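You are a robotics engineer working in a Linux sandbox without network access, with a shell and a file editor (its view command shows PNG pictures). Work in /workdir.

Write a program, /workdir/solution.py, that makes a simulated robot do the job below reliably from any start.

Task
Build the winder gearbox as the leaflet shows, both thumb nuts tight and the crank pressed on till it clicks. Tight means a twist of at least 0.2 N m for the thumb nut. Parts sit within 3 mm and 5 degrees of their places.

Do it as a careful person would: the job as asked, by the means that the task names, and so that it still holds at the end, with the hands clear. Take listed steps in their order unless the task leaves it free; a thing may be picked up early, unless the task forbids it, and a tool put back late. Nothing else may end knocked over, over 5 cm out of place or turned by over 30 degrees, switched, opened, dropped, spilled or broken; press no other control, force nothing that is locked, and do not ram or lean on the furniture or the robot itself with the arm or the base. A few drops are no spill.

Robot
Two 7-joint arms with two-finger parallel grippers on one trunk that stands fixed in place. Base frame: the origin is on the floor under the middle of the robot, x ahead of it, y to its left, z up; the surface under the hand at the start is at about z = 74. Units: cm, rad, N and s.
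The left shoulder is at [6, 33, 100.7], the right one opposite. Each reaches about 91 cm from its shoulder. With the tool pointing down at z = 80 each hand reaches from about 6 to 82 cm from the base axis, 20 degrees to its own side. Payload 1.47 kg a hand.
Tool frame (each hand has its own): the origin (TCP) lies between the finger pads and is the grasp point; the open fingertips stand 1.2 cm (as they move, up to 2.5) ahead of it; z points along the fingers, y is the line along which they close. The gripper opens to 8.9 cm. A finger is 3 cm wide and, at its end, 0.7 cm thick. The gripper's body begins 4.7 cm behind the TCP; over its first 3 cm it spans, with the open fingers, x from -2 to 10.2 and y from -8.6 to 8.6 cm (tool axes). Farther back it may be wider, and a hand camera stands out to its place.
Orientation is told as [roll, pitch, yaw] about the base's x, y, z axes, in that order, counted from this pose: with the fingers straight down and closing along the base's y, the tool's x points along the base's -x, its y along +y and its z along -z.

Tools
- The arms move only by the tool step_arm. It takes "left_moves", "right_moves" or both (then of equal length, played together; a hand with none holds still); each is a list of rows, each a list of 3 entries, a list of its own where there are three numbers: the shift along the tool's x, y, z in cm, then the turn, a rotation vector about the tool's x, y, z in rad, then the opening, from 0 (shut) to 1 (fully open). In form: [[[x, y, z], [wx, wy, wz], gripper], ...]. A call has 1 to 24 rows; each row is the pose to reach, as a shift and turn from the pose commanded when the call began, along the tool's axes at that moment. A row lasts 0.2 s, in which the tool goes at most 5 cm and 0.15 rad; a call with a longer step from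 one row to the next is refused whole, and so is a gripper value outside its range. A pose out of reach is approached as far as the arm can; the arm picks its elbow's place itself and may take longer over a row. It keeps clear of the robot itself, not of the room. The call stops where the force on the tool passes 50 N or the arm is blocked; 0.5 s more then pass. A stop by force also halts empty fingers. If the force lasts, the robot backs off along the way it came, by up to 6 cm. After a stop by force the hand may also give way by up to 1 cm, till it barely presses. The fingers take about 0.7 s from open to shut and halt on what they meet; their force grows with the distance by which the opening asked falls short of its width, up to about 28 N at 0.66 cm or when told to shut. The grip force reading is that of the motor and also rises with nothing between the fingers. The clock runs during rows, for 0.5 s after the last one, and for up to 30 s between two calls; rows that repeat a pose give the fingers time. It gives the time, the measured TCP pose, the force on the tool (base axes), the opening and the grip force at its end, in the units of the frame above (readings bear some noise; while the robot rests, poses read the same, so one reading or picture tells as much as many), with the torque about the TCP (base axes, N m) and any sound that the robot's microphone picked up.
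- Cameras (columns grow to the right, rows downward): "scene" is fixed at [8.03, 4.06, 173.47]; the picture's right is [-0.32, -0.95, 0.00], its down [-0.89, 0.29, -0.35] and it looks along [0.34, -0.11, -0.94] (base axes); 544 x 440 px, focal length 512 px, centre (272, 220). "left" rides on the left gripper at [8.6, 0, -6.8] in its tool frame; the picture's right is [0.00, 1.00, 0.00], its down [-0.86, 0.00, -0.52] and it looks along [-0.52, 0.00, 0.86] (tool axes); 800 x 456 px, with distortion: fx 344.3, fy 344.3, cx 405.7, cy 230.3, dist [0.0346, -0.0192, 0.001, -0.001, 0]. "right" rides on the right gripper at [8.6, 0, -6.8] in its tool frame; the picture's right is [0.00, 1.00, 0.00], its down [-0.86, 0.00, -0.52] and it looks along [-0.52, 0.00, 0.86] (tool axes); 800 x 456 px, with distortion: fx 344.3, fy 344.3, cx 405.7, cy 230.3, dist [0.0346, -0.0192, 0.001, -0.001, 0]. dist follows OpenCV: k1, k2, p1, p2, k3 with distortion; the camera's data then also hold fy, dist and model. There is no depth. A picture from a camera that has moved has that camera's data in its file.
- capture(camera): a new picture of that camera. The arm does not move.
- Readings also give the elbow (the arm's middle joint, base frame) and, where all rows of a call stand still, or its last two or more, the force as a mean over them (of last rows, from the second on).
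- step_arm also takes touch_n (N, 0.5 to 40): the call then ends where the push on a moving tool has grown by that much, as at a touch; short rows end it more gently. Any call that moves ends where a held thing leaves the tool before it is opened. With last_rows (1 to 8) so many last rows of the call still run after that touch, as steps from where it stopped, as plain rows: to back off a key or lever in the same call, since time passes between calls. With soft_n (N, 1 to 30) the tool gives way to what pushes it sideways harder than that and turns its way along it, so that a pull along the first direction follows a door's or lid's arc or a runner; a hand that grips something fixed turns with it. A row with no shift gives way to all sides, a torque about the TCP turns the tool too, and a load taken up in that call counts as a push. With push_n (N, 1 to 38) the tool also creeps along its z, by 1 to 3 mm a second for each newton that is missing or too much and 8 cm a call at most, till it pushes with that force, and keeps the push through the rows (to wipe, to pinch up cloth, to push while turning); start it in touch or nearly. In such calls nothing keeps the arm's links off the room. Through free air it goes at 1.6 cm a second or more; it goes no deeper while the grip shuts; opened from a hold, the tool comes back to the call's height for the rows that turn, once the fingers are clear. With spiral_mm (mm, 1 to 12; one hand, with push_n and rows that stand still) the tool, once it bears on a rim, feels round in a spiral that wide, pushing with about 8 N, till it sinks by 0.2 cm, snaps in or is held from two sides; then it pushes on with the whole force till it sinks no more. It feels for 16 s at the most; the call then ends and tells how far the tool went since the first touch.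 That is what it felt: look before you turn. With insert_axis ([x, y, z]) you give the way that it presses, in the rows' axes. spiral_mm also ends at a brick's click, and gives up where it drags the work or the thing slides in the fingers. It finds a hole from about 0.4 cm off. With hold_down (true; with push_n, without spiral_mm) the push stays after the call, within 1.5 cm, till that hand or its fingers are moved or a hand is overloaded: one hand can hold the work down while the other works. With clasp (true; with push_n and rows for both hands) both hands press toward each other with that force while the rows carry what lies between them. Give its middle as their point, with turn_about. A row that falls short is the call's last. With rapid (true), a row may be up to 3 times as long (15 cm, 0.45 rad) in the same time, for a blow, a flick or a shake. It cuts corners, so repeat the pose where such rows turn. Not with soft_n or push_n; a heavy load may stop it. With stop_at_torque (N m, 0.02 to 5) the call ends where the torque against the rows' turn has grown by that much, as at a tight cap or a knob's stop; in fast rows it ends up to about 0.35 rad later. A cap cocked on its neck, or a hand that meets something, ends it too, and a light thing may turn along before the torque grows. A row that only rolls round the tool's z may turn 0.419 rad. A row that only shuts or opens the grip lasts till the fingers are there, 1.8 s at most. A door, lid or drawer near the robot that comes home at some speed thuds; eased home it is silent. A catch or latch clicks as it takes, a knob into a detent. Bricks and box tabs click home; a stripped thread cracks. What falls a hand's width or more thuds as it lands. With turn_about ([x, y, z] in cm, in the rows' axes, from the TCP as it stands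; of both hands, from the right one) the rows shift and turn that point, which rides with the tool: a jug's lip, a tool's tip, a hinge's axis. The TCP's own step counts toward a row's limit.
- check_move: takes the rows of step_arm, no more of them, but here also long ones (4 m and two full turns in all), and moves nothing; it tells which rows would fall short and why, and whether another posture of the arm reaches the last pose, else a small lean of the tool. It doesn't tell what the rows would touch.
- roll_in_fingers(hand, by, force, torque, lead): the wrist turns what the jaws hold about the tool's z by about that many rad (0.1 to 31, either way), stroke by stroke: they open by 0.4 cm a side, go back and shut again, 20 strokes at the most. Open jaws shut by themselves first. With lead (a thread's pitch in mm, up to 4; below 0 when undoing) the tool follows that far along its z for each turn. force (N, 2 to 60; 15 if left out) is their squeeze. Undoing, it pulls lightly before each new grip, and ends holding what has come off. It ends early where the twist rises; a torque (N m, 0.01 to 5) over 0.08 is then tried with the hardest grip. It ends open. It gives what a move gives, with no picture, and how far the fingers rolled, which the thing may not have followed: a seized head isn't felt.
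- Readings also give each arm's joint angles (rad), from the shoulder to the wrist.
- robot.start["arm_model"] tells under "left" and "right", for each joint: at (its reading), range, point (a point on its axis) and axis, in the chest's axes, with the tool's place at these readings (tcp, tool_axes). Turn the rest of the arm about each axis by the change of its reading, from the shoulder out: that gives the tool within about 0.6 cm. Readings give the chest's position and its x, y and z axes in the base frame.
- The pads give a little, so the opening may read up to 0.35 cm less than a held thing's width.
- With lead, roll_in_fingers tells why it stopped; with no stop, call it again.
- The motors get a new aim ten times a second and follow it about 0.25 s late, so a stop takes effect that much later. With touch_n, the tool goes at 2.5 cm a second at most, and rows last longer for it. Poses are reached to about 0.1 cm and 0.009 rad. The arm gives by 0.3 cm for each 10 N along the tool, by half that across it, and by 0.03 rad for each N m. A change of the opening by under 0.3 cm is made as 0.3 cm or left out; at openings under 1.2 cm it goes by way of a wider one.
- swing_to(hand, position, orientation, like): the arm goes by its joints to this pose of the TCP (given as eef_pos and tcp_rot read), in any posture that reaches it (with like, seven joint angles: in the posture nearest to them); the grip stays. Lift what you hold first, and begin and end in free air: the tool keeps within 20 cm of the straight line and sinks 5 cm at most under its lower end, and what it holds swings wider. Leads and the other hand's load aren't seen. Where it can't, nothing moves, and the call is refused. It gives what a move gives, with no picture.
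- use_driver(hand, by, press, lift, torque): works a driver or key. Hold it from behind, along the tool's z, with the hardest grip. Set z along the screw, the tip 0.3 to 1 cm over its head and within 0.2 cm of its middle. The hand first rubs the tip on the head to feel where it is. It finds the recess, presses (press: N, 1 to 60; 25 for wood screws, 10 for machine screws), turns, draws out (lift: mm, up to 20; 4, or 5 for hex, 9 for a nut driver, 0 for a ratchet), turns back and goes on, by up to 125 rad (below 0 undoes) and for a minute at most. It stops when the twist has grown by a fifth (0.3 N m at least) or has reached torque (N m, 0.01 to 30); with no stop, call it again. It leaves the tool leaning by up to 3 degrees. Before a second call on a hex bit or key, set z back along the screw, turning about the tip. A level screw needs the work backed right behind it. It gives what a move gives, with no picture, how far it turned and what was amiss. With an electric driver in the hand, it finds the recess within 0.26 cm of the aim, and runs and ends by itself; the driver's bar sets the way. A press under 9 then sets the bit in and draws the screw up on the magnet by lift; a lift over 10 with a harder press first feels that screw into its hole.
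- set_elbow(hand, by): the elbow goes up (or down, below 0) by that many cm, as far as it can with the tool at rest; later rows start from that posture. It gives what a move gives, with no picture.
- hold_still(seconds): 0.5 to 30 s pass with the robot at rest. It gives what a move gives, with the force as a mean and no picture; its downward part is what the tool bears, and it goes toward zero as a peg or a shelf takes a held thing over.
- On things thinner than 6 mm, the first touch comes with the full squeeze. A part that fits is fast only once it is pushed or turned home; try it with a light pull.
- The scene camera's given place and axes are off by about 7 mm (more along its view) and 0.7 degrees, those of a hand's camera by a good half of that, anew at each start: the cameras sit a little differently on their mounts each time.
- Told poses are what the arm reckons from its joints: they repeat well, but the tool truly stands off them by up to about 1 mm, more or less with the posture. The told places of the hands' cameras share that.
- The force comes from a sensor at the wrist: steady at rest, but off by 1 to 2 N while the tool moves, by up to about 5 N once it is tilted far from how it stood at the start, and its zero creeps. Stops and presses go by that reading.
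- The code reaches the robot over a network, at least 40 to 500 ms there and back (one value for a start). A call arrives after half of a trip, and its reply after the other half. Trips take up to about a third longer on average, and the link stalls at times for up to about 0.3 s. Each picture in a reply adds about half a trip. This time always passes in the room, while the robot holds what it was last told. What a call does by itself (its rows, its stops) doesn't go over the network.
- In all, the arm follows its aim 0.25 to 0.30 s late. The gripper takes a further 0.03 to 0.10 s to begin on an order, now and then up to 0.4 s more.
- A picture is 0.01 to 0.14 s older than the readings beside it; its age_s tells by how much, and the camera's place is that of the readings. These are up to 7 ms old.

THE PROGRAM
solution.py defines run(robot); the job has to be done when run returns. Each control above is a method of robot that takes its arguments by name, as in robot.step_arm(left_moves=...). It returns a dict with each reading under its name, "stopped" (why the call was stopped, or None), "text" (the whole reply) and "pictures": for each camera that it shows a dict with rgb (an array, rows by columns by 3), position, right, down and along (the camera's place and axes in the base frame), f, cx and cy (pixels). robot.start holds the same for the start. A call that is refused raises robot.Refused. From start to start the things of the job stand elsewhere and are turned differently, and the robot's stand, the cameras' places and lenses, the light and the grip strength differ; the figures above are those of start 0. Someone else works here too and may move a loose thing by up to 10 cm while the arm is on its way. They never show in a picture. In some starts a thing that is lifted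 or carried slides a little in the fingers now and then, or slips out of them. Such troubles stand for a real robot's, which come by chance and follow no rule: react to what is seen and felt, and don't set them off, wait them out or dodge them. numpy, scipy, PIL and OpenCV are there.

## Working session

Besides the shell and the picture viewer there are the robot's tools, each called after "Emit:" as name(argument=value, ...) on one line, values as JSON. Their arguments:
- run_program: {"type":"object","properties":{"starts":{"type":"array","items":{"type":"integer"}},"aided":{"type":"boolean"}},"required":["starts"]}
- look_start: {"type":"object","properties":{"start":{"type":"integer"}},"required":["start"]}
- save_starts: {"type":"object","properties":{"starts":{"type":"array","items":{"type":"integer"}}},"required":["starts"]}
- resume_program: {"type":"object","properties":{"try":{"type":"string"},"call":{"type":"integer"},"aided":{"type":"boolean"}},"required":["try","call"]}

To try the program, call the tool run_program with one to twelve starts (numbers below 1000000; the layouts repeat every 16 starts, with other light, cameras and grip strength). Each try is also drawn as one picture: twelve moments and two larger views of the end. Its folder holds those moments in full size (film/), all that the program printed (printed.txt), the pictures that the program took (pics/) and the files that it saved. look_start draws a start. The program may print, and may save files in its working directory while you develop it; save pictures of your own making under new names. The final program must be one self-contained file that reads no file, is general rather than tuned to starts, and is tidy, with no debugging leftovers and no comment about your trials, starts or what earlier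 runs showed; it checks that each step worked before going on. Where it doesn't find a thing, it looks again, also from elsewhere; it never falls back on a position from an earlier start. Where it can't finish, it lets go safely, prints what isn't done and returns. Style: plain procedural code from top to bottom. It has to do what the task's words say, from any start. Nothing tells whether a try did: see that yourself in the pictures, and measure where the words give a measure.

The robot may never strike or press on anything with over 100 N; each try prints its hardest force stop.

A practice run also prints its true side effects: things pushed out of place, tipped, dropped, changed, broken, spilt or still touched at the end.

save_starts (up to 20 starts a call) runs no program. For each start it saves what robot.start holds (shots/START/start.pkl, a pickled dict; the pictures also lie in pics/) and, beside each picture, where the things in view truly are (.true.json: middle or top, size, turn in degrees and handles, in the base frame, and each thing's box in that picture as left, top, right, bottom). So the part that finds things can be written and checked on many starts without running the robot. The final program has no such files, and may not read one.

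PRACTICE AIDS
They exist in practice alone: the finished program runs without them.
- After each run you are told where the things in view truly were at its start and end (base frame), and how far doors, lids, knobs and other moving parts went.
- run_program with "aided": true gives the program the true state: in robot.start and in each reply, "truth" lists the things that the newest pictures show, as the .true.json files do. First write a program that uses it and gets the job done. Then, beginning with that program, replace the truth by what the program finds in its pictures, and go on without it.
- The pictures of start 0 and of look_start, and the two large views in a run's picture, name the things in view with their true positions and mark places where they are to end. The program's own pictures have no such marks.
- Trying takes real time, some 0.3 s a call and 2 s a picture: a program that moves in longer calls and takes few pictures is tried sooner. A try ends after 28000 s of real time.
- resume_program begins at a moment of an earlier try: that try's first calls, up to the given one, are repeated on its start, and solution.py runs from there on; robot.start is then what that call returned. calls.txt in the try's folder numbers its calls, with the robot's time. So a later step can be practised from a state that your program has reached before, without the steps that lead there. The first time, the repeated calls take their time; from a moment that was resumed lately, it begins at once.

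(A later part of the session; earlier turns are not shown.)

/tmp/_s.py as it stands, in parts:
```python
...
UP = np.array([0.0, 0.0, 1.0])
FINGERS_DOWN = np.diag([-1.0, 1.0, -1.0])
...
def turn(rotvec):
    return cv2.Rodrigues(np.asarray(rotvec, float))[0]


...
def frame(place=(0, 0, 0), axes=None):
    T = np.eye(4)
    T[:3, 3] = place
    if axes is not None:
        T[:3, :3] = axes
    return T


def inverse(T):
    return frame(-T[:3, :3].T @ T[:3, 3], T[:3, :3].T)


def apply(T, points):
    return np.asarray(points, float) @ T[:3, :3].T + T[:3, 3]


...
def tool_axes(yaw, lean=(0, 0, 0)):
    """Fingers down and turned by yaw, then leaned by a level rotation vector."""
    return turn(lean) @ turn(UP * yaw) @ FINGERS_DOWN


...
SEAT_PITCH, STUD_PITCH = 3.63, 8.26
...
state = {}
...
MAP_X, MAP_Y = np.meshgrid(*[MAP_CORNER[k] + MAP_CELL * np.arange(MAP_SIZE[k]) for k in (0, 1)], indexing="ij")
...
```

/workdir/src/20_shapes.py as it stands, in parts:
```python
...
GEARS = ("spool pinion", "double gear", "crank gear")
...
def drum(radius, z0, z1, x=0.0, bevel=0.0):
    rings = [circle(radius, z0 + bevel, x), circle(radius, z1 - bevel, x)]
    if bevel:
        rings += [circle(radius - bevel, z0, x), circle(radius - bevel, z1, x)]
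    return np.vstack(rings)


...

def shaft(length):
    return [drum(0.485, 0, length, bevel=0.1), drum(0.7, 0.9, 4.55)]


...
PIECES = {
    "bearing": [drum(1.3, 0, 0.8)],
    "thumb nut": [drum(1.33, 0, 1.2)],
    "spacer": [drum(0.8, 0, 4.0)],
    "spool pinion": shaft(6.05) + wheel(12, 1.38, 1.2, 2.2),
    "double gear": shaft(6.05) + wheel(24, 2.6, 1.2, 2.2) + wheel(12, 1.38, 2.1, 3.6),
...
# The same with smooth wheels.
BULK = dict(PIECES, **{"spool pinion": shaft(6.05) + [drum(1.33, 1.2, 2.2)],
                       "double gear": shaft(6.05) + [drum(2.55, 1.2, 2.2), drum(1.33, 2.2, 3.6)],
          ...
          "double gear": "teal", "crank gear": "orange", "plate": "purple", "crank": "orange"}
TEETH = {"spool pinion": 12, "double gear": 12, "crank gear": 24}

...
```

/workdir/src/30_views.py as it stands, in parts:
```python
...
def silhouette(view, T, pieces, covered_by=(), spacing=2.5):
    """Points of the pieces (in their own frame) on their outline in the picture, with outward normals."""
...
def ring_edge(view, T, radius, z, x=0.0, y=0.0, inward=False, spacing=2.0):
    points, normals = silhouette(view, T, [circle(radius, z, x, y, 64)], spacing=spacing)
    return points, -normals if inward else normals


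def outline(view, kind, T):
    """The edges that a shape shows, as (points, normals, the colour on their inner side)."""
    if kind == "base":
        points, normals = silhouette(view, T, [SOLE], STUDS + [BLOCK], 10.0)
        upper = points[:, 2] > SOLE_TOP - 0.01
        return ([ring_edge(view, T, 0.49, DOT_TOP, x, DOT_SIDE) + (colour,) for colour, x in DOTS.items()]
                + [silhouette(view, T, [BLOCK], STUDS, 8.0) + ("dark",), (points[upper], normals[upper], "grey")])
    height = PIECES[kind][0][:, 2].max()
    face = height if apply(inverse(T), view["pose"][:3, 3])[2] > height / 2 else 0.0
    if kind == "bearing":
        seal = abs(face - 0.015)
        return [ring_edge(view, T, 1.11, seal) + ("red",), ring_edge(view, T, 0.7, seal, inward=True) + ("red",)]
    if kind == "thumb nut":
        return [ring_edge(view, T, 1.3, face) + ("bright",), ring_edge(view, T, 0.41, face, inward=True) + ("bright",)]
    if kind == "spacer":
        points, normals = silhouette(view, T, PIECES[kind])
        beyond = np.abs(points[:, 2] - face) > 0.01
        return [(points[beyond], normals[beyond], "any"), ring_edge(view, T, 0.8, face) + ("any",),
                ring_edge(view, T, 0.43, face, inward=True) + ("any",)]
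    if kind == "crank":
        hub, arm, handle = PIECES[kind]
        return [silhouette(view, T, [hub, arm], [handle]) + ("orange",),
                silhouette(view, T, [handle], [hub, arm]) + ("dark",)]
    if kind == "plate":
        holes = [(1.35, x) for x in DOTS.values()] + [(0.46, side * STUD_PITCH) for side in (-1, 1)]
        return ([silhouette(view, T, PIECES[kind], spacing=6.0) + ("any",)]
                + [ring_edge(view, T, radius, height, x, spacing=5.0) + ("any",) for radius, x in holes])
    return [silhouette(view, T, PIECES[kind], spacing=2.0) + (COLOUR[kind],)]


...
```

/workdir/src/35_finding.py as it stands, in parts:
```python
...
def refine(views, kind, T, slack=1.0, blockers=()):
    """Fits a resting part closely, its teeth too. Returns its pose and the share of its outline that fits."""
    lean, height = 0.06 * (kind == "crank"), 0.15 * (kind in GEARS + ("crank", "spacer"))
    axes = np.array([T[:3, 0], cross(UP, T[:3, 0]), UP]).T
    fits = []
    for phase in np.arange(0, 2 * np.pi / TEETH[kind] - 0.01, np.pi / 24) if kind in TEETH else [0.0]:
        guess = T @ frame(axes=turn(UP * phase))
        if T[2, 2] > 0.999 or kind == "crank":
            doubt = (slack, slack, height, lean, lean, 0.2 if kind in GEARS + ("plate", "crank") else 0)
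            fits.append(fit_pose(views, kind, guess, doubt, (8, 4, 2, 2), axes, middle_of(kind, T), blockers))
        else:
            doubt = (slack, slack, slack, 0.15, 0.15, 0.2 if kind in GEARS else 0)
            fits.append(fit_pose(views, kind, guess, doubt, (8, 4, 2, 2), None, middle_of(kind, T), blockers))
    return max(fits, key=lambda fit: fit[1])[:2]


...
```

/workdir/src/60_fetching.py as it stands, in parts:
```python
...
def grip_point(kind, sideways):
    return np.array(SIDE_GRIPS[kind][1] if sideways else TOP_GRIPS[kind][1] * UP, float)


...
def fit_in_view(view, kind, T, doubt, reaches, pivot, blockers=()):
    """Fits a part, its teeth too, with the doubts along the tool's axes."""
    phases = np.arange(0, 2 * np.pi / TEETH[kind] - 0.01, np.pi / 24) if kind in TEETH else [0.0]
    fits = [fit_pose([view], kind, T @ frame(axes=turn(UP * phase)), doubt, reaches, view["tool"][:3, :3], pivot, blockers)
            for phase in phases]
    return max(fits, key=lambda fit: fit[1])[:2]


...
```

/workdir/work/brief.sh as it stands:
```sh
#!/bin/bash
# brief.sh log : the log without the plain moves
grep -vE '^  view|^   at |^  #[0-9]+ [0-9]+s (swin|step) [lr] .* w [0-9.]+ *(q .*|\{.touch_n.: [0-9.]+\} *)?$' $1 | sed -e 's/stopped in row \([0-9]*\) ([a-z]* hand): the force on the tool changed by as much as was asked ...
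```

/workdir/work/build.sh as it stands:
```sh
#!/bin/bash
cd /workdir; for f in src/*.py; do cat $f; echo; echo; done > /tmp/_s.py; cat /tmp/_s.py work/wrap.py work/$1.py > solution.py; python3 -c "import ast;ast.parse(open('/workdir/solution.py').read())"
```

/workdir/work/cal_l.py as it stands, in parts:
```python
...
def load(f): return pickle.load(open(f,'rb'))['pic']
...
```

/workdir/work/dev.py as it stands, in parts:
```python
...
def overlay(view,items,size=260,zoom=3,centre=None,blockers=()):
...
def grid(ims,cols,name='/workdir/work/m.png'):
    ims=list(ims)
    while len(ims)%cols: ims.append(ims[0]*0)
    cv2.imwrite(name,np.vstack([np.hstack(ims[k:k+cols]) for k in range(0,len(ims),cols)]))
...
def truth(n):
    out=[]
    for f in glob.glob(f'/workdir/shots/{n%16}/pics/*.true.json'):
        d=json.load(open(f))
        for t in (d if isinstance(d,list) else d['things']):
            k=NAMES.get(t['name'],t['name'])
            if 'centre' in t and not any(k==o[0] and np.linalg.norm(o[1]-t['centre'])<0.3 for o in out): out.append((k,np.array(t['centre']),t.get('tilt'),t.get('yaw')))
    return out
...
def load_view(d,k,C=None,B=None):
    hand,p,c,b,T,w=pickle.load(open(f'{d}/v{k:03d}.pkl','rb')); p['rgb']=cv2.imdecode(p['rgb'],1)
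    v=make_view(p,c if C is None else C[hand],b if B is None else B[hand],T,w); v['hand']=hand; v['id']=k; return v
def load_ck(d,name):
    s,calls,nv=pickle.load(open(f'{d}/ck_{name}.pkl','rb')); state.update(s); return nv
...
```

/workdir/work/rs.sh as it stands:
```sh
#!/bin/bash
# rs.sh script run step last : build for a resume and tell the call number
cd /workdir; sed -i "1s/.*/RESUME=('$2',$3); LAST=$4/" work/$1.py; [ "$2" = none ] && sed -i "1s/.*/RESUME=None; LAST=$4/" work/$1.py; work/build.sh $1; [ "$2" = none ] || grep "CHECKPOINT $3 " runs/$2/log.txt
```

View /workdir/work/m.png

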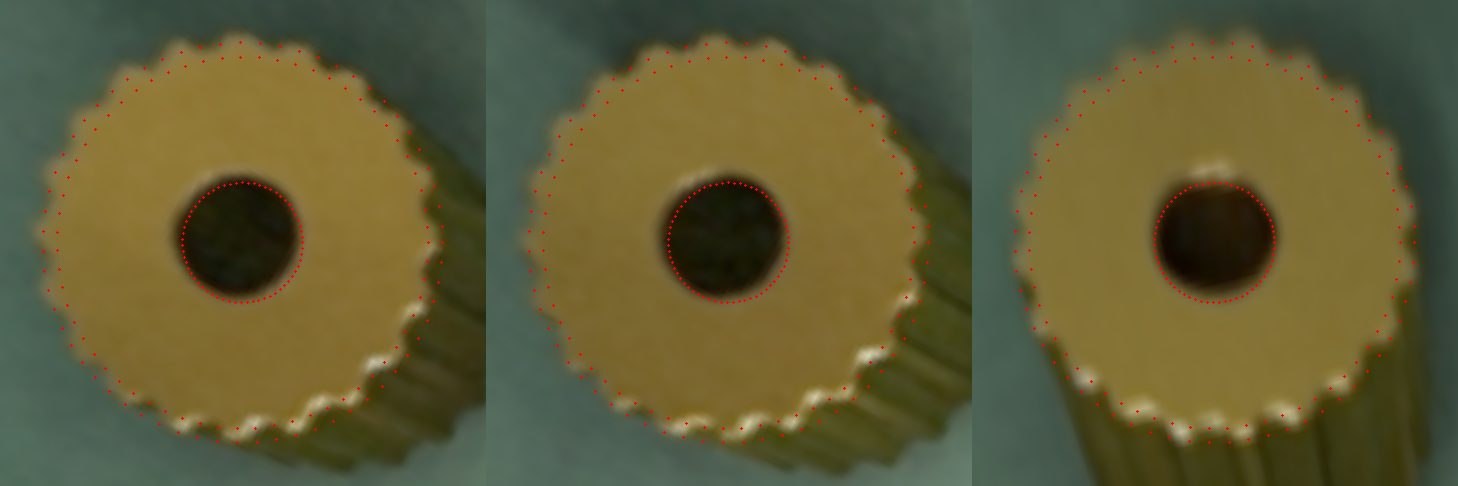

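```bash
cd /workdir; python3 - <<'E'
p='src/20_shapes.py'; s=open(p).read()
s=s.replace('''def shaft(length):''','''def knurled(count, tip, height):
    rib = np.array([(r, side * half, z) for r, half in ((tip - 0.13, 0.14), (tip, 0.05)) for side in (-1, 1) for z in (0, height)])
    return [drum(tip - 0.09, 0, height)] + [rib @ turn(UP * 2 * np.pi * k / count).T for k in range(count)]


def shaft(length):''')
s=s.replace('''    "thumb nut": [drum(1.33, 0, 1.2)],''','''    "thumb nut": knurled(20, 1.4, 1.2),''')
s=s.replace('''BULK = dict(PIECES, **{"spool pinion"''','''BULK = dict(PIECES, **{"thumb nut": [drum(1.38, 0, 1.2)],
                       "spool pinion"''')
s=s.replace('''TEETH = {"spool pinion": 12,''','''TEETH = {"thumb nut": 20, "spool pinion": 12,''')
open(p,'w').write(s)
p='src/30_views.py'; s=open(p).read()
s=s.replace('''        return [ring_edge(view, T, 1.3, face) + ("bright",), ring_edge(view, T, 0.41, face, inward=True) + ("bright",)]''','''        return [silhouette(view, T, PIECES[kind], spacing=3.5) + ("any",),
                ring_edge(view, T, 0.43, face, inward=True, spacing=1.5) + ("bright",)]''')
open(p,'w').write(s)
p='src/35_finding.py'; s=open(p).read()
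s=s.replace('''0.2 if kind in GEARS + ("plate", "crank") else 0)''','''0.2 * (kind not in ("bearing", "spacer")))''')
s=s.replace('''0.2 if kind in GEARS else 0)''','''0.2 * (kind in TEETH))''')
open(p,'w').write(s)
E
cat > /tmp/a.py <<'E'
exec(open('/workdir/work/dev.py').read())
d='runs/018_start0'; n=load_ck(d,'12')
sets=[([load_view(d,k) for k in ks],frame(p+(74,))) for ks,p in (((58,59),(28.09,-6.137)),((63,64),(29.243,2.775)),((60,61),(47.79,-43.19)),((65,66),(28.09,-6.137)))]
for h in (1.1,1.2,1.3):
  for tip in (1.38,1.41):
    PIECES['thumb nut']=knurled(20,tip,h)
    t=time.time(); print(h,tip,[round(refine(vs,'thumb nut',T,0.4)[1],2) for vs,T in sets],time.time()-t)
PIECES['thumb nut']=knurled(20,1.4,1.2)
ims=[]
for vs,T in sets[:3]:
    T,s=refine(vs,'thumb nut',T,0.4); print(T[:3,3],s)
    ims+=[overlay(v,[('thumb nut',T)],size=130,zoom=3) for v in vs]
v=load_view(d,62); G=v['tool']@frame((0.874,0,2.857),turn([0,0.3,0])@FINGERS_DOWN); pivot=apply(G,grip_point('thumb nut',False))
for doubt,re in (((0.2,0.1,0.003,0.002,0.001,0.1),(5,3,2)),((0.5,0.1,0.5,0.002,0.15,0.1),(14,9,5,3,2))):
    T,s=fit_in_view(v,'thumb nut',G,doubt,re,pivot); L=inverse(v['tool'])@T; print(round(s,2),L[:3,3],L[:3,2]);ims.append(overlay(v,[('thumb nut',T)],size=130,zoom=3))
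grid(ims,4)
E
python3 /tmp/a.py
```

```text
1.1 1.38 [np.float64(0.64), np.float64(0.63), np.float64(0.61), np.float64(0.56)] 0.7434096336364746
1.1 1.41 [np.float64(0.76), np.float64(0.78), np.float64(0.64), np.float64(0.65)] 0.574223518371582
1.2 1.38 [np.float64(0.87), np.float64(0.89), np.float64(0.86), np.float64(0.79)] 0.5479259490966797
1.2 1.41 [np.float64(0.94), np.float64(0.95), np.float64(0.94), np.float64(0.85)] 0.5946028232574463
1.3 1.38 [np.float64(0.93), np.float64(0.92), np.float64(0.89), np.float64(0.88)] 0.5897989273071289
1.3 1.41 [np.float64(0.82), np.float64(0.81), np.float64(0.8), np.float64(0.81)] 0.5943143367767334
[28.045 -6.181 74.   ] 0.9375
[29.194  2.735 74.   ] 0.9671361502347418
[ 47.779 -43.239  74.   ] 0.9507389162561576
0.99 [0.834 0.009 2.857] [-0.295 -0.002 -0.955]
1.0 [ 0.829 -0.017  2.857] [-0.29   0.026 -0.957]
```

View /workdir/work/m.png

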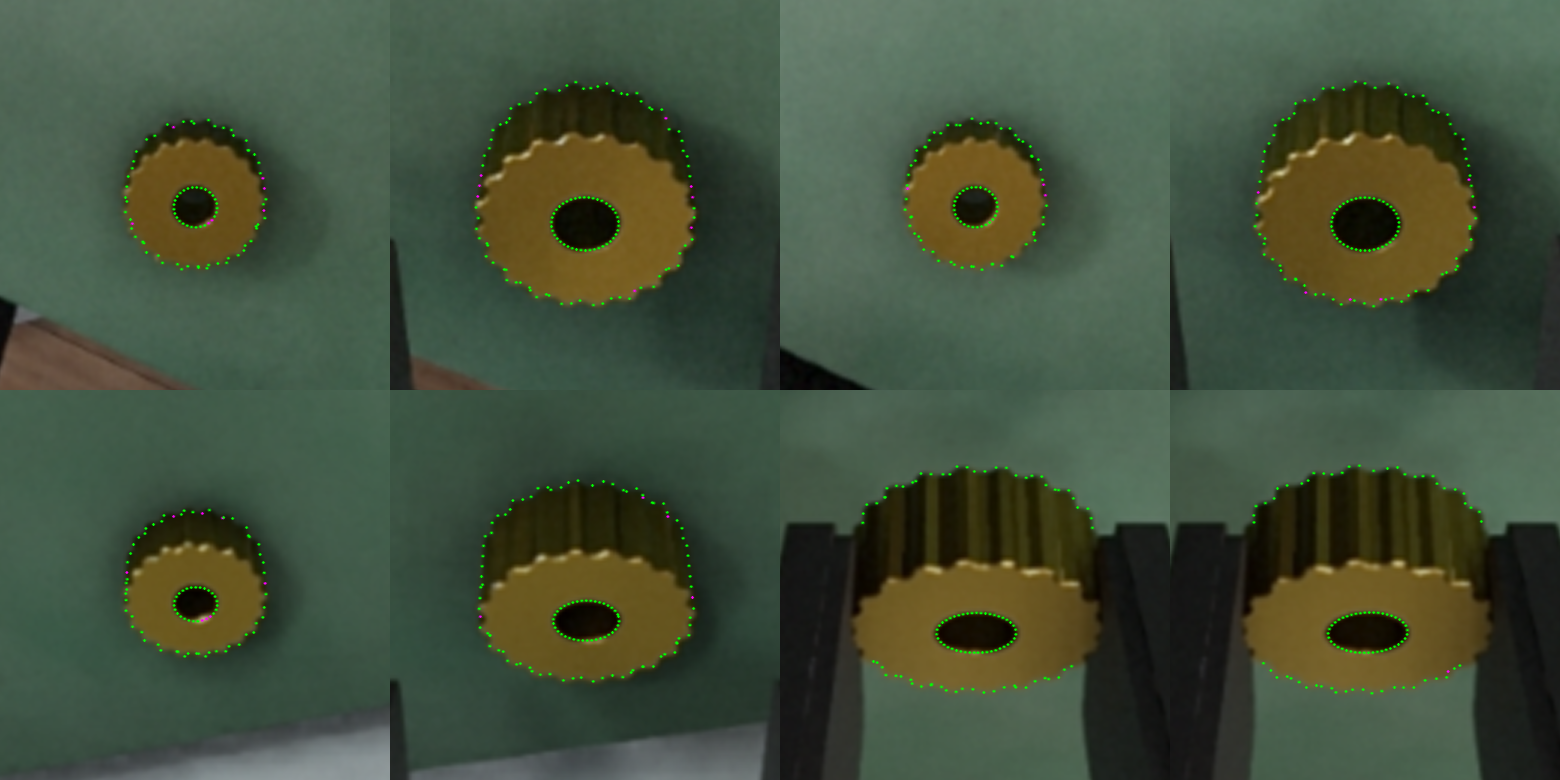

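```bash
cd /workdir; work/rs.sh e7 018_start0 12 14; sed -n 311,313p runs/018_start0/calls.txt; grep "#312" runs/018_start0/log.txt | cut -c1-60
```

```text
CHECKPOINT 12 call 312
311 523.7 s step_arm
312 525.0 s step_arm
313 527.6 s swing_to
  #312 525s step r [48.38, -3.36, 87.42] [-0.003, -0.002, 1.
```

Emit:
resume_program(try="018_start0", call=312)

```text
start 0: the program ran to its end; ended at 848 s after 68 calls; force stops 0; side effects: none; picture: runs/019_start0/film.png
truly, at the start (base frame, cm): crank gear middle [67.8, 23.0, 77.9], turned 9.0 degrees; double gear middle [48.2, 28.7, 77.0], turned 162.0 degrees; spool pinion middle [47.5, 18.3, 77.3], turned -5.0 degrees; ball bearing middle [32.3, -27.7, 74.4], turned 153.0 degrees; ball bearing middle [38.7, -14.9, 74.4], turned 76.0 degrees; ball bearing middle [32.0, -36.5, 74.4], turned 152.0 degrees; ball bearing middle [45.0, -31.0, 74.4], turned 55.0 degrees; ball bearing middle [52.0, -26.3, 74.4], turned -136.0 degrees; ball bearing middle [57.5, -9.4, 74.4], turned -51.0 degrees; bearing plate middle [37.5, 11.9, 74.4], turned -92.0 degrees; spacer tube middle [37.5, -6.1, 76.0], turned 173.0 degrees; spacer tube middle [57.5, 12.7, 76.0], turned 134.0 degrees; thumb nut middle [28.1, -6.1, 74.6], turned -164.0 degrees; thumb nut middle [47.9, -43.2, 74.6], turned -137.0 degrees; crank middle [32.7, 27.9, 74.9], turned -94.0 degrees; gear holder middle [47.3, 16.4, 74.7], turned -87.0 degrees
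truly, at the end (base frame, cm): crank gear middle [48.4, -3.4, 79.2], turned -158.0 degrees; double gear middle [48.4, -7.0, 78.3], turned -137.0 degrees; spool pinion middle [48.4, -10.6, 78.3], turned -21.0 degrees; ball bearing middle [48.4, -7.0, 80.8], turned 154.0 degrees; ball bearing middle [48.4, -3.4, 80.8], turned -16.0 degrees; ball bearing middle [48.4, -10.6, 80.8], turned -127.0 degrees; ball bearing middle [48.4, -10.6, 75.9], turned -48.0 degrees; bearing plate middle [48.4, -7.0, 80.4], turned -90.0 degrees; spacer tube middle [48.4, -15.2, 78.0], turned 38.0 degrees; thumb nut middle [48.4, -15.2, 81.5], turned -113.0 degrees; thumb nut middle [48.4, 1.2, 81.5], turned -159.0 degrees; crank middle [32.7, 27.9, 74.9], turned -94.0 degrees; gearbox base middle [48.4, -7.0, 77.8], turned -90.0 degrees; gear holder middle [47.3, 16.4, 74.7], turned -87.0 degrees; gearbox leaflet middle [77.1, -4.8, 87.3], turned -87.0 degrees; red bracket middle [44.0, 36.2, 75.0], turned -98.0 degrees
truly, parts that move: brown mailer right inner wall turns from 90 (shut) to 0 (open) degrees: 0 at the start, 0 to 0 on the way, 0 at the end
```

```bash
cd /workdir; work/brief.sh runs/019_start0/log.txt 420 | grep -v " fit "; grep -A3 -B3 roll runs/019_start0/log.txt | head -8| cut -c1-130
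```

```text
CHECKPOINT 12 call 312
FIT thumb nut (8.26, 0, 6.9) left
 held was [ 0.02 -0. 2.807] [ 0. 0. -1.] 0.2 tool-aim [-0.088 0.045 -0.034]
 held now [0.077 0.016 2.807] [ 0. -0. -1.] 0.2
 base moves [ 0.018 -0.031] -0.0043
 goal [ 48.513 -15.343 83.707]
 #328 549s step l [48.52, -15.32, 84.21] [-0.002, -0.002, -1.567] F [0.4, -0.5, -1.8] Mz 0.0 w 2.72 {'touch_n': 2.5} touch8 
 #329 554s step l [48.52, -15.32, 84.21] [-0.002, -0.002, -1.567] F [0.4, -0.6, 0.4] Mz 0.01 w 2.72 {'push_n': 3} 
 #330 560s step l [48.43, -15.03, 84.12] [-0.002, -0.006, 2.124] F [-2.2, 3.5, 3.4] Mz 0.04 w 2.72 {'push_n': 4} 
 #333 630s roll l [48.51, -15.17, 83.6] [0.016, -0.005, -0.7] F [0.1, -0.1, -0.1] Mz 0.0 w 4.12 {'by': 31, 'force': 15, 'torque': 0.3, 'lead': 1.25} fingers rolled: 21.118 | strokes: 7
 #334 662s roll l [48.51, -15.13, 83.62] [-0.005, -0.005, 1.477] F [0.0, 0.0, -0.2] Mz -0.01 w 4.12 {'by': 31, 'force': 15, 'torque': 0.3, 'lead': 1.25} the twist at the wrist rose to the torque asked for fingers rolled: 1.518 | strokes: 4
CHECKPOINT 13 call 335
PICK thumb nut [ 47.783 -43.275 74. ] [-0. 0. 1.] -0.0 right put down -1.8325957145962462 [-0.29 0.078 0. ]
PUT DOWN
 held was [0.875 0. 2.852] [-0.296 -0. -0.955] 1.153 tool-aim [-0.058 0.06 0.006]
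 held now [0.899 0.004 2.852] [-0.295 0.01 -0.955] 0.862
 #354 700s step r [28.98, 3.0, 77.02] [0.012, -0.3, -0.962] F [0.0, 0.6, 0.2] Mz 0.01 w 2.72 {'touch_n': 2} touch9 
FIT thumb nut (-8.26, 0, 6.9) left
 held was [0. 0. 2.807] [-0. 0. -1.] -0.834 tool-aim [-0.084 -0.1 0.031]
 held now [0.057 0.015 2.807] [ 0. -0. -1.] -0.833
 base moves [-0.084 -0.005] 0.0001
 goal [48.414 1.291 83.707]
 #373 730s step l [48.39, 1.32, 84.22] [0.0, 0.002, 2.62] F [0.4, 0.1, -1.0] Mz -0.02 w 2.72 {'touch_n': 2.5} touch8 
 #374 736s step l [48.39, 1.32, 84.22] [-0.002, 0.002, 2.622] F [-0.7, 0.7, 2.6] Mz 0.0 w 2.72 {'push_n': 3} 
 #375 741s step l [48.65, 1.27, 84.17] [0.002, -0.003, 0.026] F [0.9, 2.1, 4.2] Mz 0.0 w 2.72 {'push_n': 4} 
 #378 810s roll l [48.45, 1.22, 83.57] [0.017, 0.001, -0.878] F [0.2, 0.1, -0.1] Mz 0.0 w 4.12 {'by': 31, 'force': 15, 'torque': 0.3, 'lead': 1.25} fingers rolled: 19.199 | strokes: 7
 #379 846s roll l [48.4, 1.23, 83.55] [-0.007, -0.019, 1.105] F [0.1, 0.2, -0.2] Mz -0.01 w 4.12 {'by': 31, 'force': 15, 'torque': 0.3, 'lead': 1.25} the twist at the wrist rose to the torque asked for fingers rolled: 4.084 | strokes: 4
CHECKPOINT 14 call 380
  #330 560s step l [48.43, -15.03, 84.12] [-0.002, -0.006, 2.124] F [-2.2, 3.5, 3.4] Mz 0.04 w 2.72 {'push_n': 4}  
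  #331 561s step l [48.43, -15.02, 84.11] [-0.002, -0.006, 2.124] F [0.2, 0.3, 0.0] Mz 0.01 w 4.0   
  #332 567s step l [48.49, -15.28, 83.99] [0.0, 0.002, -1.569] F [0.0, 0.0, 0.2] Mz 0.0 w 4.0   
  #333 630s roll l [48.51, -15.17, 83.6] [0.016, -0.005, -0.7] F [0.1, -0.1, -0.1] Mz 0.0 w 4.12 {'by': 31, 'force': 15, 'torque':
  #334 662s roll l [48.51, -15.13, 83.62] [-0.005, -0.005, 1.477] F [0.0, 0.0, -0.2] Mz -0.01 w 4.12 {'by': 31, 'force': 15, 'torq
  #335 663s step l [48.47, -15.13, 87.36] [-0.005, -0.005, 1.477] F [0.2, 0.1, -0.6] Mz -0.01 w 4.12   
CHECKPOINT 13 call 335
PICK thumb nut [ 47.783 -43.275  74.   ] [-0.  0.  1.] -0.0 right put down -1.8325957145962462 [-0.29   0.078  0.   ]
```

```bash
cd /workdir; cat > /tmp/a.py <<'E'
exec(open('/workdir/work/dev.py').read())
for n in range(16):
    t=truth(n); b=[x for x in t if x[0]=='gearbox base'][0]
    print(n,b[1][:2],[(x[0][:12],x[1].round(0).tolist(),x[3]) for x in t if 'leaflet' in x[0] or 'mailer' in x[0]], [(x[1].round(0).tolist()) for x in t if x[0]=='crank'])
E
python3 /tmp/a.py; ls runs/019_start0/film | head -30
```

```text
00_384s.png
01_406s.png
02_428s.png
03_475s.png
04_501s.png
05_528s.png
06_560s.png
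07_630s.png
08_663s.png
09_741s.png
10_811s.png
11_848s.pngTraceback (most recent call last):
  File "/tmp/a.py", line 3, in <module>
    t=truth(n); b=[x for x in t if x[0]=='gearbox base'][0]
                  ~~~~~~~~~~~~~~~~~~~~~~~~~~~~~~~~~~~~~~^^^
IndexError: list index out of range
```

```bash
cd /workdir; cat > /tmp/a.py <<'E'
exec(open('/workdir/work/dev.py').read())
for n in range(16):
    t=truth(n); b=[x[1][:2] for x in t if 'base' in x[0]]
    print(n,b,[(x[0][:15],x[1].round(0).tolist(),x[3]) for x in t if 'leaflet' in x[0]], [(x[1].round(0).tolist()) for x in t if x[0]=='crank'])
E
python3 /tmp/a.py; cat > /tmp/b.py <<'E'
exec(open('/workdir/work/dev.py').read())
for d in sorted(glob.glob('runs/00[89]_*')):
    try: load_ck(d,'survey')
    except Exception as e: print(d,e); continue
    out=[]
    for s in (1,-1):
        p=apply(state['base'],(s*STUD_PITCH,0,0)); r=np.hypot(MAP_X-p[0],MAP_Y-p[1])
        out.append(round(r[state['tall']>89].min(),1) if (state['tall']>89).any() else None)
    print(d,state['base'][:2,3].round(1),out,round(state['wall'],1))
E
python3 /tmp/b.py
```

```text
0 [] [] [[33.0, 28.0, 75.0]]
1 [] [] [[47.0, -6.0, 75.0]]
2 [] [] [[41.0, -2.0, 75.0]]
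3 [] [] [[46.0, 31.0, 75.0]]
4 [] [] [[68.0, -2.0, 75.0]]
5 [array([48.5, -7. ])] [] [[49.0, 12.0, 75.0]]
6 [array([68.5, -7. ])] [] [[55.0, 12.0, 75.0]]
7 [array([ 68.5, -12. ])] [] [[53.0, 4.0, 75.0]]
8 [] [] [[67.0, 31.0, 75.0]]
9 [array([53.5, -7. ])] [] [[43.0, 29.0, 75.0]]
10 [] [] [[54.0, 23.0, 75.0]]
11 [] [] [[49.0, 30.0, 75.0]]
12 [] [] [[45.0, 14.0, 75.0]]
13 [array([ 53.5, -12. ])] [] [[70.0, 27.0, 75.0]]
14 [array([ 53.5, -17. ])] [] [[35.0, -7.0, 75.0]]
15 [array([63.5, -7. ])] [] [[51.0, -6.0, 75.0]]
runs/008_start0 [Errno 2] No such file or directory: 'runs/008_start0/ck_survey.pkl'
runs/008_start1 [Errno 2] No such file or directory: 'runs/008_start1/ck_survey.pkl'
runs/008_start2 [Errno 2] No such file or directory: 'runs/008_start2/ck_survey.pkl'
runs/009_start16 [Errno 2] No such file or directory: 'runs/009_start16/ck_survey.pkl'
runs/009_start18 [Errno 2] No such file or directory: 'runs/009_start18/ck_survey.pkl'
runs/009_start20 [Errno 2] No such file or directory: 'runs/009_start20/ck_survey.pkl'
runs/009_start21 [Errno 2] No such file or directory: 'runs/009_start21/ck_survey.pkl'
runs/009_start22 [Errno 2] No such file or directory: 'runs/009_start22/ck_survey.pkl'
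runs/009_start26 [Errno 2] No such file or directory: 'runs/009_start26/ck_survey.pkl'
runs/009_start27 [Errno 2] No such file or directory: 'runs/009_start27/ck_survey.pkl'
runs/009_start29 [Errno 2] No such file or directory: 'runs/009_start29/ck_survey.pkl'
```

```bash
cd /workdir; ls runs/009_start22 runs/010_start22 | head -50 | tr '\n' ' '; cat > /tmp/b.py <<'E'
exec(open('/workdir/work/dev.py').read())
for d in sorted(glob.glob('runs/009_*')+glob.glob('runs/010_*')):
    f=sorted(glob.glob(d+'/ck_*.pkl'))
    if not f: continue
    state.update(pickle.load(open(f[0],'rb'))[0])
    out=[]
    for s in (1,-1):
        p=apply(state['base'],(s*STUD_PITCH,0,0)); r=np.hypot(MAP_X-p[0],MAP_Y-p[1])
        out.append(round(r[state['tall']>89].min(),1) if (state['tall']>89).any() else None)
    print(d,state['base'][:2,3].round(1),out,round(state['wall'],1))
E
python3 /tmp/b.py; python3 - <<'E'
import cv2,numpy as np
ims=[cv2.resize(cv2.imread(f'/workdir/shots/{n}/pics/000_scene.png') if cv2.imread(f'/workdir/shots/{n}/pics/000_scene.png') is not None else cv2.imread(__import__('glob').glob(f'/workdir/shots/{n}/pics/*scene*.png')[0]),(408,330)) for n in range(16)]
cv2.imwrite('/workdir/work/m.png',np.vstack([np.hstack(ims[k:k+4]) for k in range(0,16,4)]))
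E
```

```text
runs/009_start22: calls.txt film film.png pics printed.txt solution.py survey.pkl  runs/010_start22: calls.txt ck_survey.pkl film film.png log.txt pics printed.txt solution.py v001.pkl v002.pkl v003.pkl v004.pkl v005.pkl v006.pkl v007.pkl v008.pkl v009.pkl v010.pkl v011.pkl v012.pkl v013.pkl v014.pkl v015.pkl v016.pkl runs/010_start0 [48.4 -7. ] [np.float64(28.5), np.float64(27.8)] -49.8
runs/010_start22 [68.4 -7.1] [np.float64(24.6), np.float64(24.6)] -50.5
```

View /workdir/work/m.png

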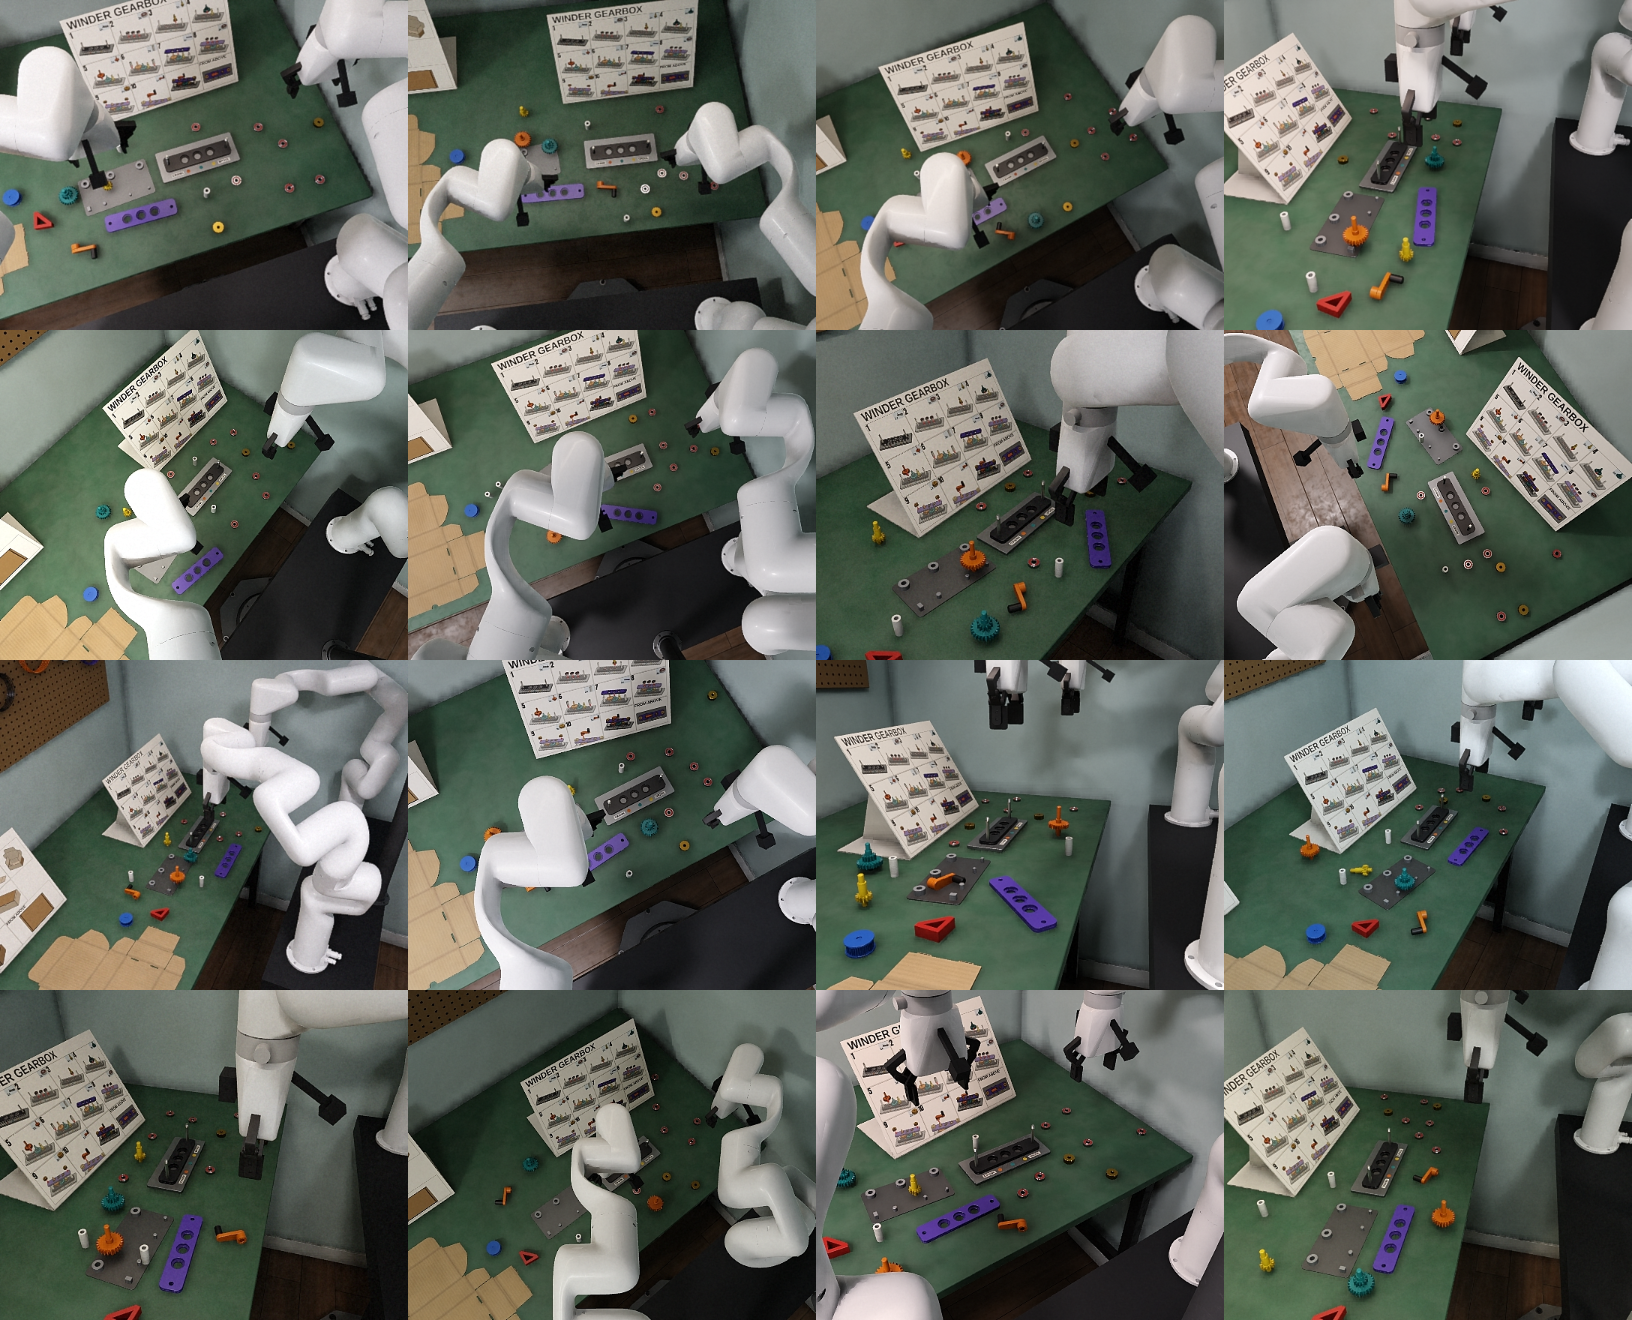

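```bash
cd /workdir; work/rs.sh e7 019_start0 14 15
```

```text
CHECKPOINT 14 call 380
```

Emit:
resume_program(try="019_start0", call=380)

```text
start 0: the program ran to its end; ended at 891 s after 32 calls; force stops 0; side effects: gb crank is still touched; picture: runs/020_start0/film.png
truly, at the start (base frame, cm): crank gear middle [67.8, 23.0, 77.9], turned 9.0 degrees; double gear middle [48.2, 28.7, 77.0], turned 162.0 degrees; spool pinion middle [47.5, 18.3, 77.3], turned -5.0 degrees; ball bearing middle [32.3, -27.7, 74.4], turned 153.0 degrees; ball bearing middle [38.7, -14.9, 74.4], turned 76.0 degrees; ball bearing middle [32.0, -36.5, 74.4], turned 152.0 degrees; ball bearing middle [45.0, -31.0, 74.4], turned 55.0 degrees; ball bearing middle [52.0, -26.3, 74.4], turned -136.0 degrees; ball bearing middle [57.5, -9.4, 74.4], turned -51.0 degrees; bearing plate middle [37.5, 11.9, 74.4], turned -92.0 degrees; spacer tube middle [37.5, -6.1, 76.0], turned 173.0 degrees; spacer tube middle [57.5, 12.7, 76.0], turned 134.0 degrees; thumb nut middle [28.1, -6.1, 74.6], turned -164.0 degrees; thumb nut middle [47.9, -43.2, 74.6], turned -137.0 degrees; crank middle [32.7, 27.9, 74.9], turned -94.0 degrees; gear holder middle [47.3, 16.4, 74.7], turned -87.0 degrees
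truly, at the end (base frame, cm): crank gear middle [48.4, -3.4, 79.2], turned -158.0 degrees; double gear middle [48.4, -7.0, 78.3], turned -137.0 degrees; spool pinion middle [48.4, -10.6, 78.3], turned -21.0 degrees; ball bearing middle [48.4, -7.0, 80.8], turned 154.0 degrees; ball bearing middle [48.4, -7.0, 75.9], turned 142.0 degrees; ball bearing middle [48.4, -3.4, 80.8], turned -16.0 degrees; ball bearing middle [48.4, -10.6, 80.8], turned -127.0 degrees; ball bearing middle [48.4, -3.4, 75.9], turned -135.0 degrees; ball bearing middle [48.4, -10.6, 75.9], turned -48.0 degrees; bearing plate middle [48.4, -7.0, 80.4], turned -90.0 degrees; spacer tube middle [48.4, -15.2, 78.0], turned 38.0 degrees; spacer tube middle [48.4, 1.2, 78.0], turned -31.0 degrees; thumb nut middle [48.4, -15.2, 81.5], turned -113.0 degrees; thumb nut middle [48.4, 1.2, 81.5], turned -159.0 degrees; crank middle [31.8, -12.1, 83.8], turned 179.0 degrees; gearbox base middle [48.4, -7.0, 77.8], turned -90.0 degrees
truly, parts that move: brown mailer right inner wall turns from 90 (shut) to 0 (open) degrees: 0 at the start, 0 to 0 on the way, 0 at the end; brown mailer right wall top turns from 90 (shut) to 0 (open) degrees: 0 at the start, 0 to 0 on the way, 0 at the end; brown mailer right front ear turns from 90 (shut) to 0 (open) degrees: -0 at the start, -0 to -0 on the way, -0 at the end; brown mailer right outer wall turns from 90 (shut) to 0 (open) degrees: 0 at the start, 0 to 0 on the way, 0 at the end; brown mailer right back ear turns from 90 (shut) to 0 (open) degrees: 0 at the start, 0 to 0 on the way, 0 at the end
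```

```bash
cd /workdir; cut -c1-260 runs/020_start0/log.txt | sed -e 's/  */ /g' -e 's/stopped in row \([0-9]*\) ([a-z]* hand): the force on the tool changed by as much as was asked/touch\1/'
```

```text
CHECKPOINT 14 call 380
PICK crank [35.039 29.646 74.992] [-0.996 0.084 -0.019] -1.654 left hand over 3.0578096349101993 [0. 0. 0.]
 #381 849s step l [48.4, 1.21, 87.38] [-0.007, -0.019, 1.105] F [0.1, 0.5, 0.1] Mz -0.01 w 2.72 
 #382 851s swin l [30.73, 25.81, 87.73] [0.0, 0.004, 3.054] F [0.3, 0.2, 0.2] Mz 0.0 w 2.72 q [ 0.276 -0.66 0.007 2.885 0.005 0.913 0.19 ]
 view 67 left
 at [35.042 29.675 74.86 ] [-0.995 0.062 0.081] -1.638
 #384 853s step l [30.86, 25.8, 80.15] [0.0, 0.0, 3.079] F [0.4, 0.1, 0.1] Mz 0.0 w 2.72 
 view 68 left
 at [35.029 29.697 74.813] [-0.993 0.057 0.102] -1.633
 #386 854s step l [30.88, 25.78, 79.2] [0.0, 0.0, 3.087] F [0.4, 0.1, 0.1] Mz 0.0 w 2.72 
 #387 857s step l [30.83, 25.79, 76.93] [0.0, 0.0, 3.087] F [0.1, 0.0, 0.0] Mz 0.01 w 2.72 {'touch_n': 3.5} 
 #388 858s step l [30.9, 25.74, 76.94] [0.0, 0.002, 3.087] F [0.2, 0.3, 0.5] Mz 0.0 w 1.48 
 #389 860s step l [30.82, 25.75, 85.62] [0.0, 0.0, 3.087] F [0.3, 0.1, -0.2] Mz 0.0 w 1.48 
HAND OVER
 view 69 left
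 held was [ 3.896 -4.195 2.121] [-0.995 -0. -0.103] 1.576 tool-aim [-0.106 -0.029 0.055]
 fit crank 0.53 [ 3.853 -4.258 2.122] [-0.995 0.005 -0.103] 1.571
 fit crank 0.66 [ 3.793 -4.306 2.249] [-0.993 0.009 -0.12 ] 1.567
 fit crank 0.68 [ 3.808 -4.298 2.237] [-0.992 0.008 -0.125] 1.568
 fit crank 0.74 [ 3.86 -4.164 1.852] [-1. -0.01 0.02] 1.58
 held now [ 3.86 -4.164 1.852] [-1. -0.01 0.02] 1.58
TROUBLE the hands cannot meet over the crank
HAND OVER
 view 70 left
 held was [ 3.86 -4.164 1.852] [-1. -0.01 0.02] 1.58 tool-aim [-0.106 -0.027 0.035]
 fit crank 0.74 [ 3.859 -4.164 1.852] [-1. -0.01 0.02] 1.58
 fit crank 0.68 [ 3.775 -4.317 2.267] [-0.993 0.008 -0.115] 1.568
 held now [ 3.859 -4.164 1.852] [-1. -0.01 0.02] 1.58
TROUBLE the hands cannot meet over the crank
PUT DOWN
 #392 864s swin l [29.72, -12.01, 88.22] [0.002, -0.119, 1.524] F [0.6, 0.2, -0.2] Mz 0.01 w 1.48 q [ 1.068 0.295 0.044 1.899 -0.08 1.054 -0.463]
 #393 865s step l [29.95, -10.65, 80.38] [0.0, -0.119, 1.524] F [0.1, 0.5, 0.3] Mz 0.0 w 1.48 
 view 71 left
 held was [ 3.859 -4.164 1.852] [-1. -0.01 0.02] 1.58 tool-aim [-0.081 -0.087 0.025]
 fit crank 0.75 [ 3.861 -4.159 1.852] [-1. -0.01 0.02] 1.58
 fit crank 0.68 [ 3.791 -4.299 2.252] [-0.993 0.007 -0.118] 1.569
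 held now [ 3.861 -4.159 1.852] [-1. -0.01 0.02] 1.58
 #395 866s step l [29.84, -10.62, 79.24] [0.0, -0.121, 1.524] F [0.4, 0.4, 0.0] Mz 0.0 w 1.48 
 #396 868s step l [29.9, -10.58, 77.74] [0.0, -0.121, 1.524] F [0.2, 0.3, -0.3] Mz 0.0 w 1.48 {'touch_n': 3} 
 #397 870s step l [29.88, -10.58, 77.39] [0.0, -0.121, 1.524] F [0.1, 0.4, 0.2] Mz 0.0 w 1.48 {'touch_n': 2} touch9 
 #398 872s step l [29.88, -10.59, 77.38] [0.0, -0.121, 1.524] F [0.3, 0.2, 0.0] Mz 0.0 w 2.75 
 #399 873s step l [29.82, -10.91, 79.87] [0.0, -0.121, 1.524] F [0.0, 0.5, -0.1] Mz -0.01 w 2.75 
 #400 874s step l [29.81, -11.88, 88.23] [0.0, -0.121, 1.524] F [0.1, 0.5, -0.3] Mz 0.0 w 2.75 
PICK crank [ 33.9 -14.389 74.994] [0.057 0.993 0.102] 3.08 right hand over 1.5137032622387574 [0. 0. 0.]
 #401 878s swin l [32.94, 39.97, 104.0] [-0.002, -0.004, -1.573] F [0.2, 0.0, 0.2] Mz 0.0 w 2.75 q [-0.262 -0.696 0.003 2.429 0.005 1.412 1.311]
 #402 879s step r [32.98, -32.96, 104.02] [-0.002, -0.002, 1.569] F [0.2, 0.1, 0.1] Mz 0.02 w 2.72 
 #403 881s swin r [29.91, -10.25, 87.69] [0.002, 0.004, 1.511] F [0.1, 0.1, 0.3] Mz 0.03 w 2.72 q [ 0.482 -0.354 0.283 2.662 0.129 0.829 2.288]
 view 72 right
 at [ 33.621 -14.565 74.979] [0.039 0.996 0.081] 3.096
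 #405 882s step r [29.55, -10.5, 80.0] [0.005, 0.003, 1.529] F [-0.1, -0.1, 0.0] Mz 0.03 w 2.72 
 view 73 right
 at [ 33.647 -14.526 74.894] [0.033 0.994 0.102] 3.101
 #407 884s step r [29.59, -10.43, 79.07] [0.003, 0.002, 1.537] F [0.2, -0.2, 0.1] Mz 0.02 w 2.72 
 #408 887s step r [29.59, -10.41, 76.61] [0.003, 0.0, 1.537] F [0.1, -0.2, 0.4] Mz 0.03 w 2.72 {'touch_n': 3.5} 
 #409 888s step r [29.57, -10.42, 76.59] [0.003, 0.002, 1.537] F [0.0, -0.1, -0.1] Mz 0.03 w 1.51 
 #410 889s step r [29.6, -10.44, 85.2] [0.002, -0.002, 1.538] F [0.1, 0.0, -0.1] Mz 0.03 w 1.48 
HAND OVER
 view 74 right
 held was [ 3.936 -4.19 1.658] [-0.995 0. -0.103] 1.578 tool-aim [-0.052 0.085 0.064]
 fit crank 0.49 [ 3.92 -4.242 1.659] [-0.995 0.011 -0.103] 1.567
 fit crank 0.73 [ 3.775 -4.334 1.931] [-0.994 0.008 -0.108] 1.57
 held now [ 3.775 -4.334 1.931] [-0.994 0.008 -0.108] 1.57
TROUBLE the hands cannot meet over the crank
 #412 891s step r [29.56, -10.44, 85.44] [0.0, -0.002, 1.538] F [0.1, -0.1, 0.0] Mz 0.02 w 1.48 
```

```bash
cd /workdir; cat > /tmp/a.py <<'E'
exec(open('/workdir/work/dev.py').read())
d='runs/020_start0'; n=load_ck(d,'14')
p=[p for p in state['parts'] if p['kind']=='crank'][0]
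vs=[load_view(d,k) for k in (67,68)]
T,s=refine(vs,'crank',p['pose'],0.4); T,s=refine(vs,'crank',T,0.4); print(T,s)
ims=[overlay(v,[('crank',T)],size=260,zoom=2) for v in vs]
G=frame((33.647,-14.526,74.894),np.array([[-0.999,0.04,0],[0.0,-0.1,0.995],[0.033,0.994,0.102]]).T); G[:3,:3]=Rotation.from_matrix(G[:3,:3]).as_matrix()
if np.linalg.det(np.array([[-0.999,0.04,0],[0.0,-0.1,0.995],[0.033,0.994,0.102]]))<0: print('flip')
v2=[load_view(d,k) for k in (72,73)]
T2,s=refine(v2,'crank',G,0.4); print(T2,s)
for k in (69,74):
    v=load_view(d,k); L=inverse(frame((30.86,25.77,76.93),tool_axes(3.087)))@T if k==69 else inverse(frame((29.58,-10.42,76.6),tool_axes(1.537)))@T2
    ims.append(overlay(v,[('crank',v['tool']@L)],size=260,zoom=2))
ims+=[overlay(v,[('crank',T2)],size=260,zoom=2) for v in v2]
grid(ims,3)
E
python3 /tmp/a.py
```

```text
[[-0.061  0.1   -0.993 35.028]
 [-0.997 -0.049  0.056 29.7  ]
 [-0.043  0.994  0.103 74.808]
 [ 0.     0.     0.     1.   ]] 0.8661202185792349
[[ -0.998  -0.052   0.032  33.657]
 [  0.037  -0.101   0.994 -14.519]
 [ -0.049   0.994   0.103  74.864]
 [  0.      0.      0.      1.   ]] 0.8579387186629527
```

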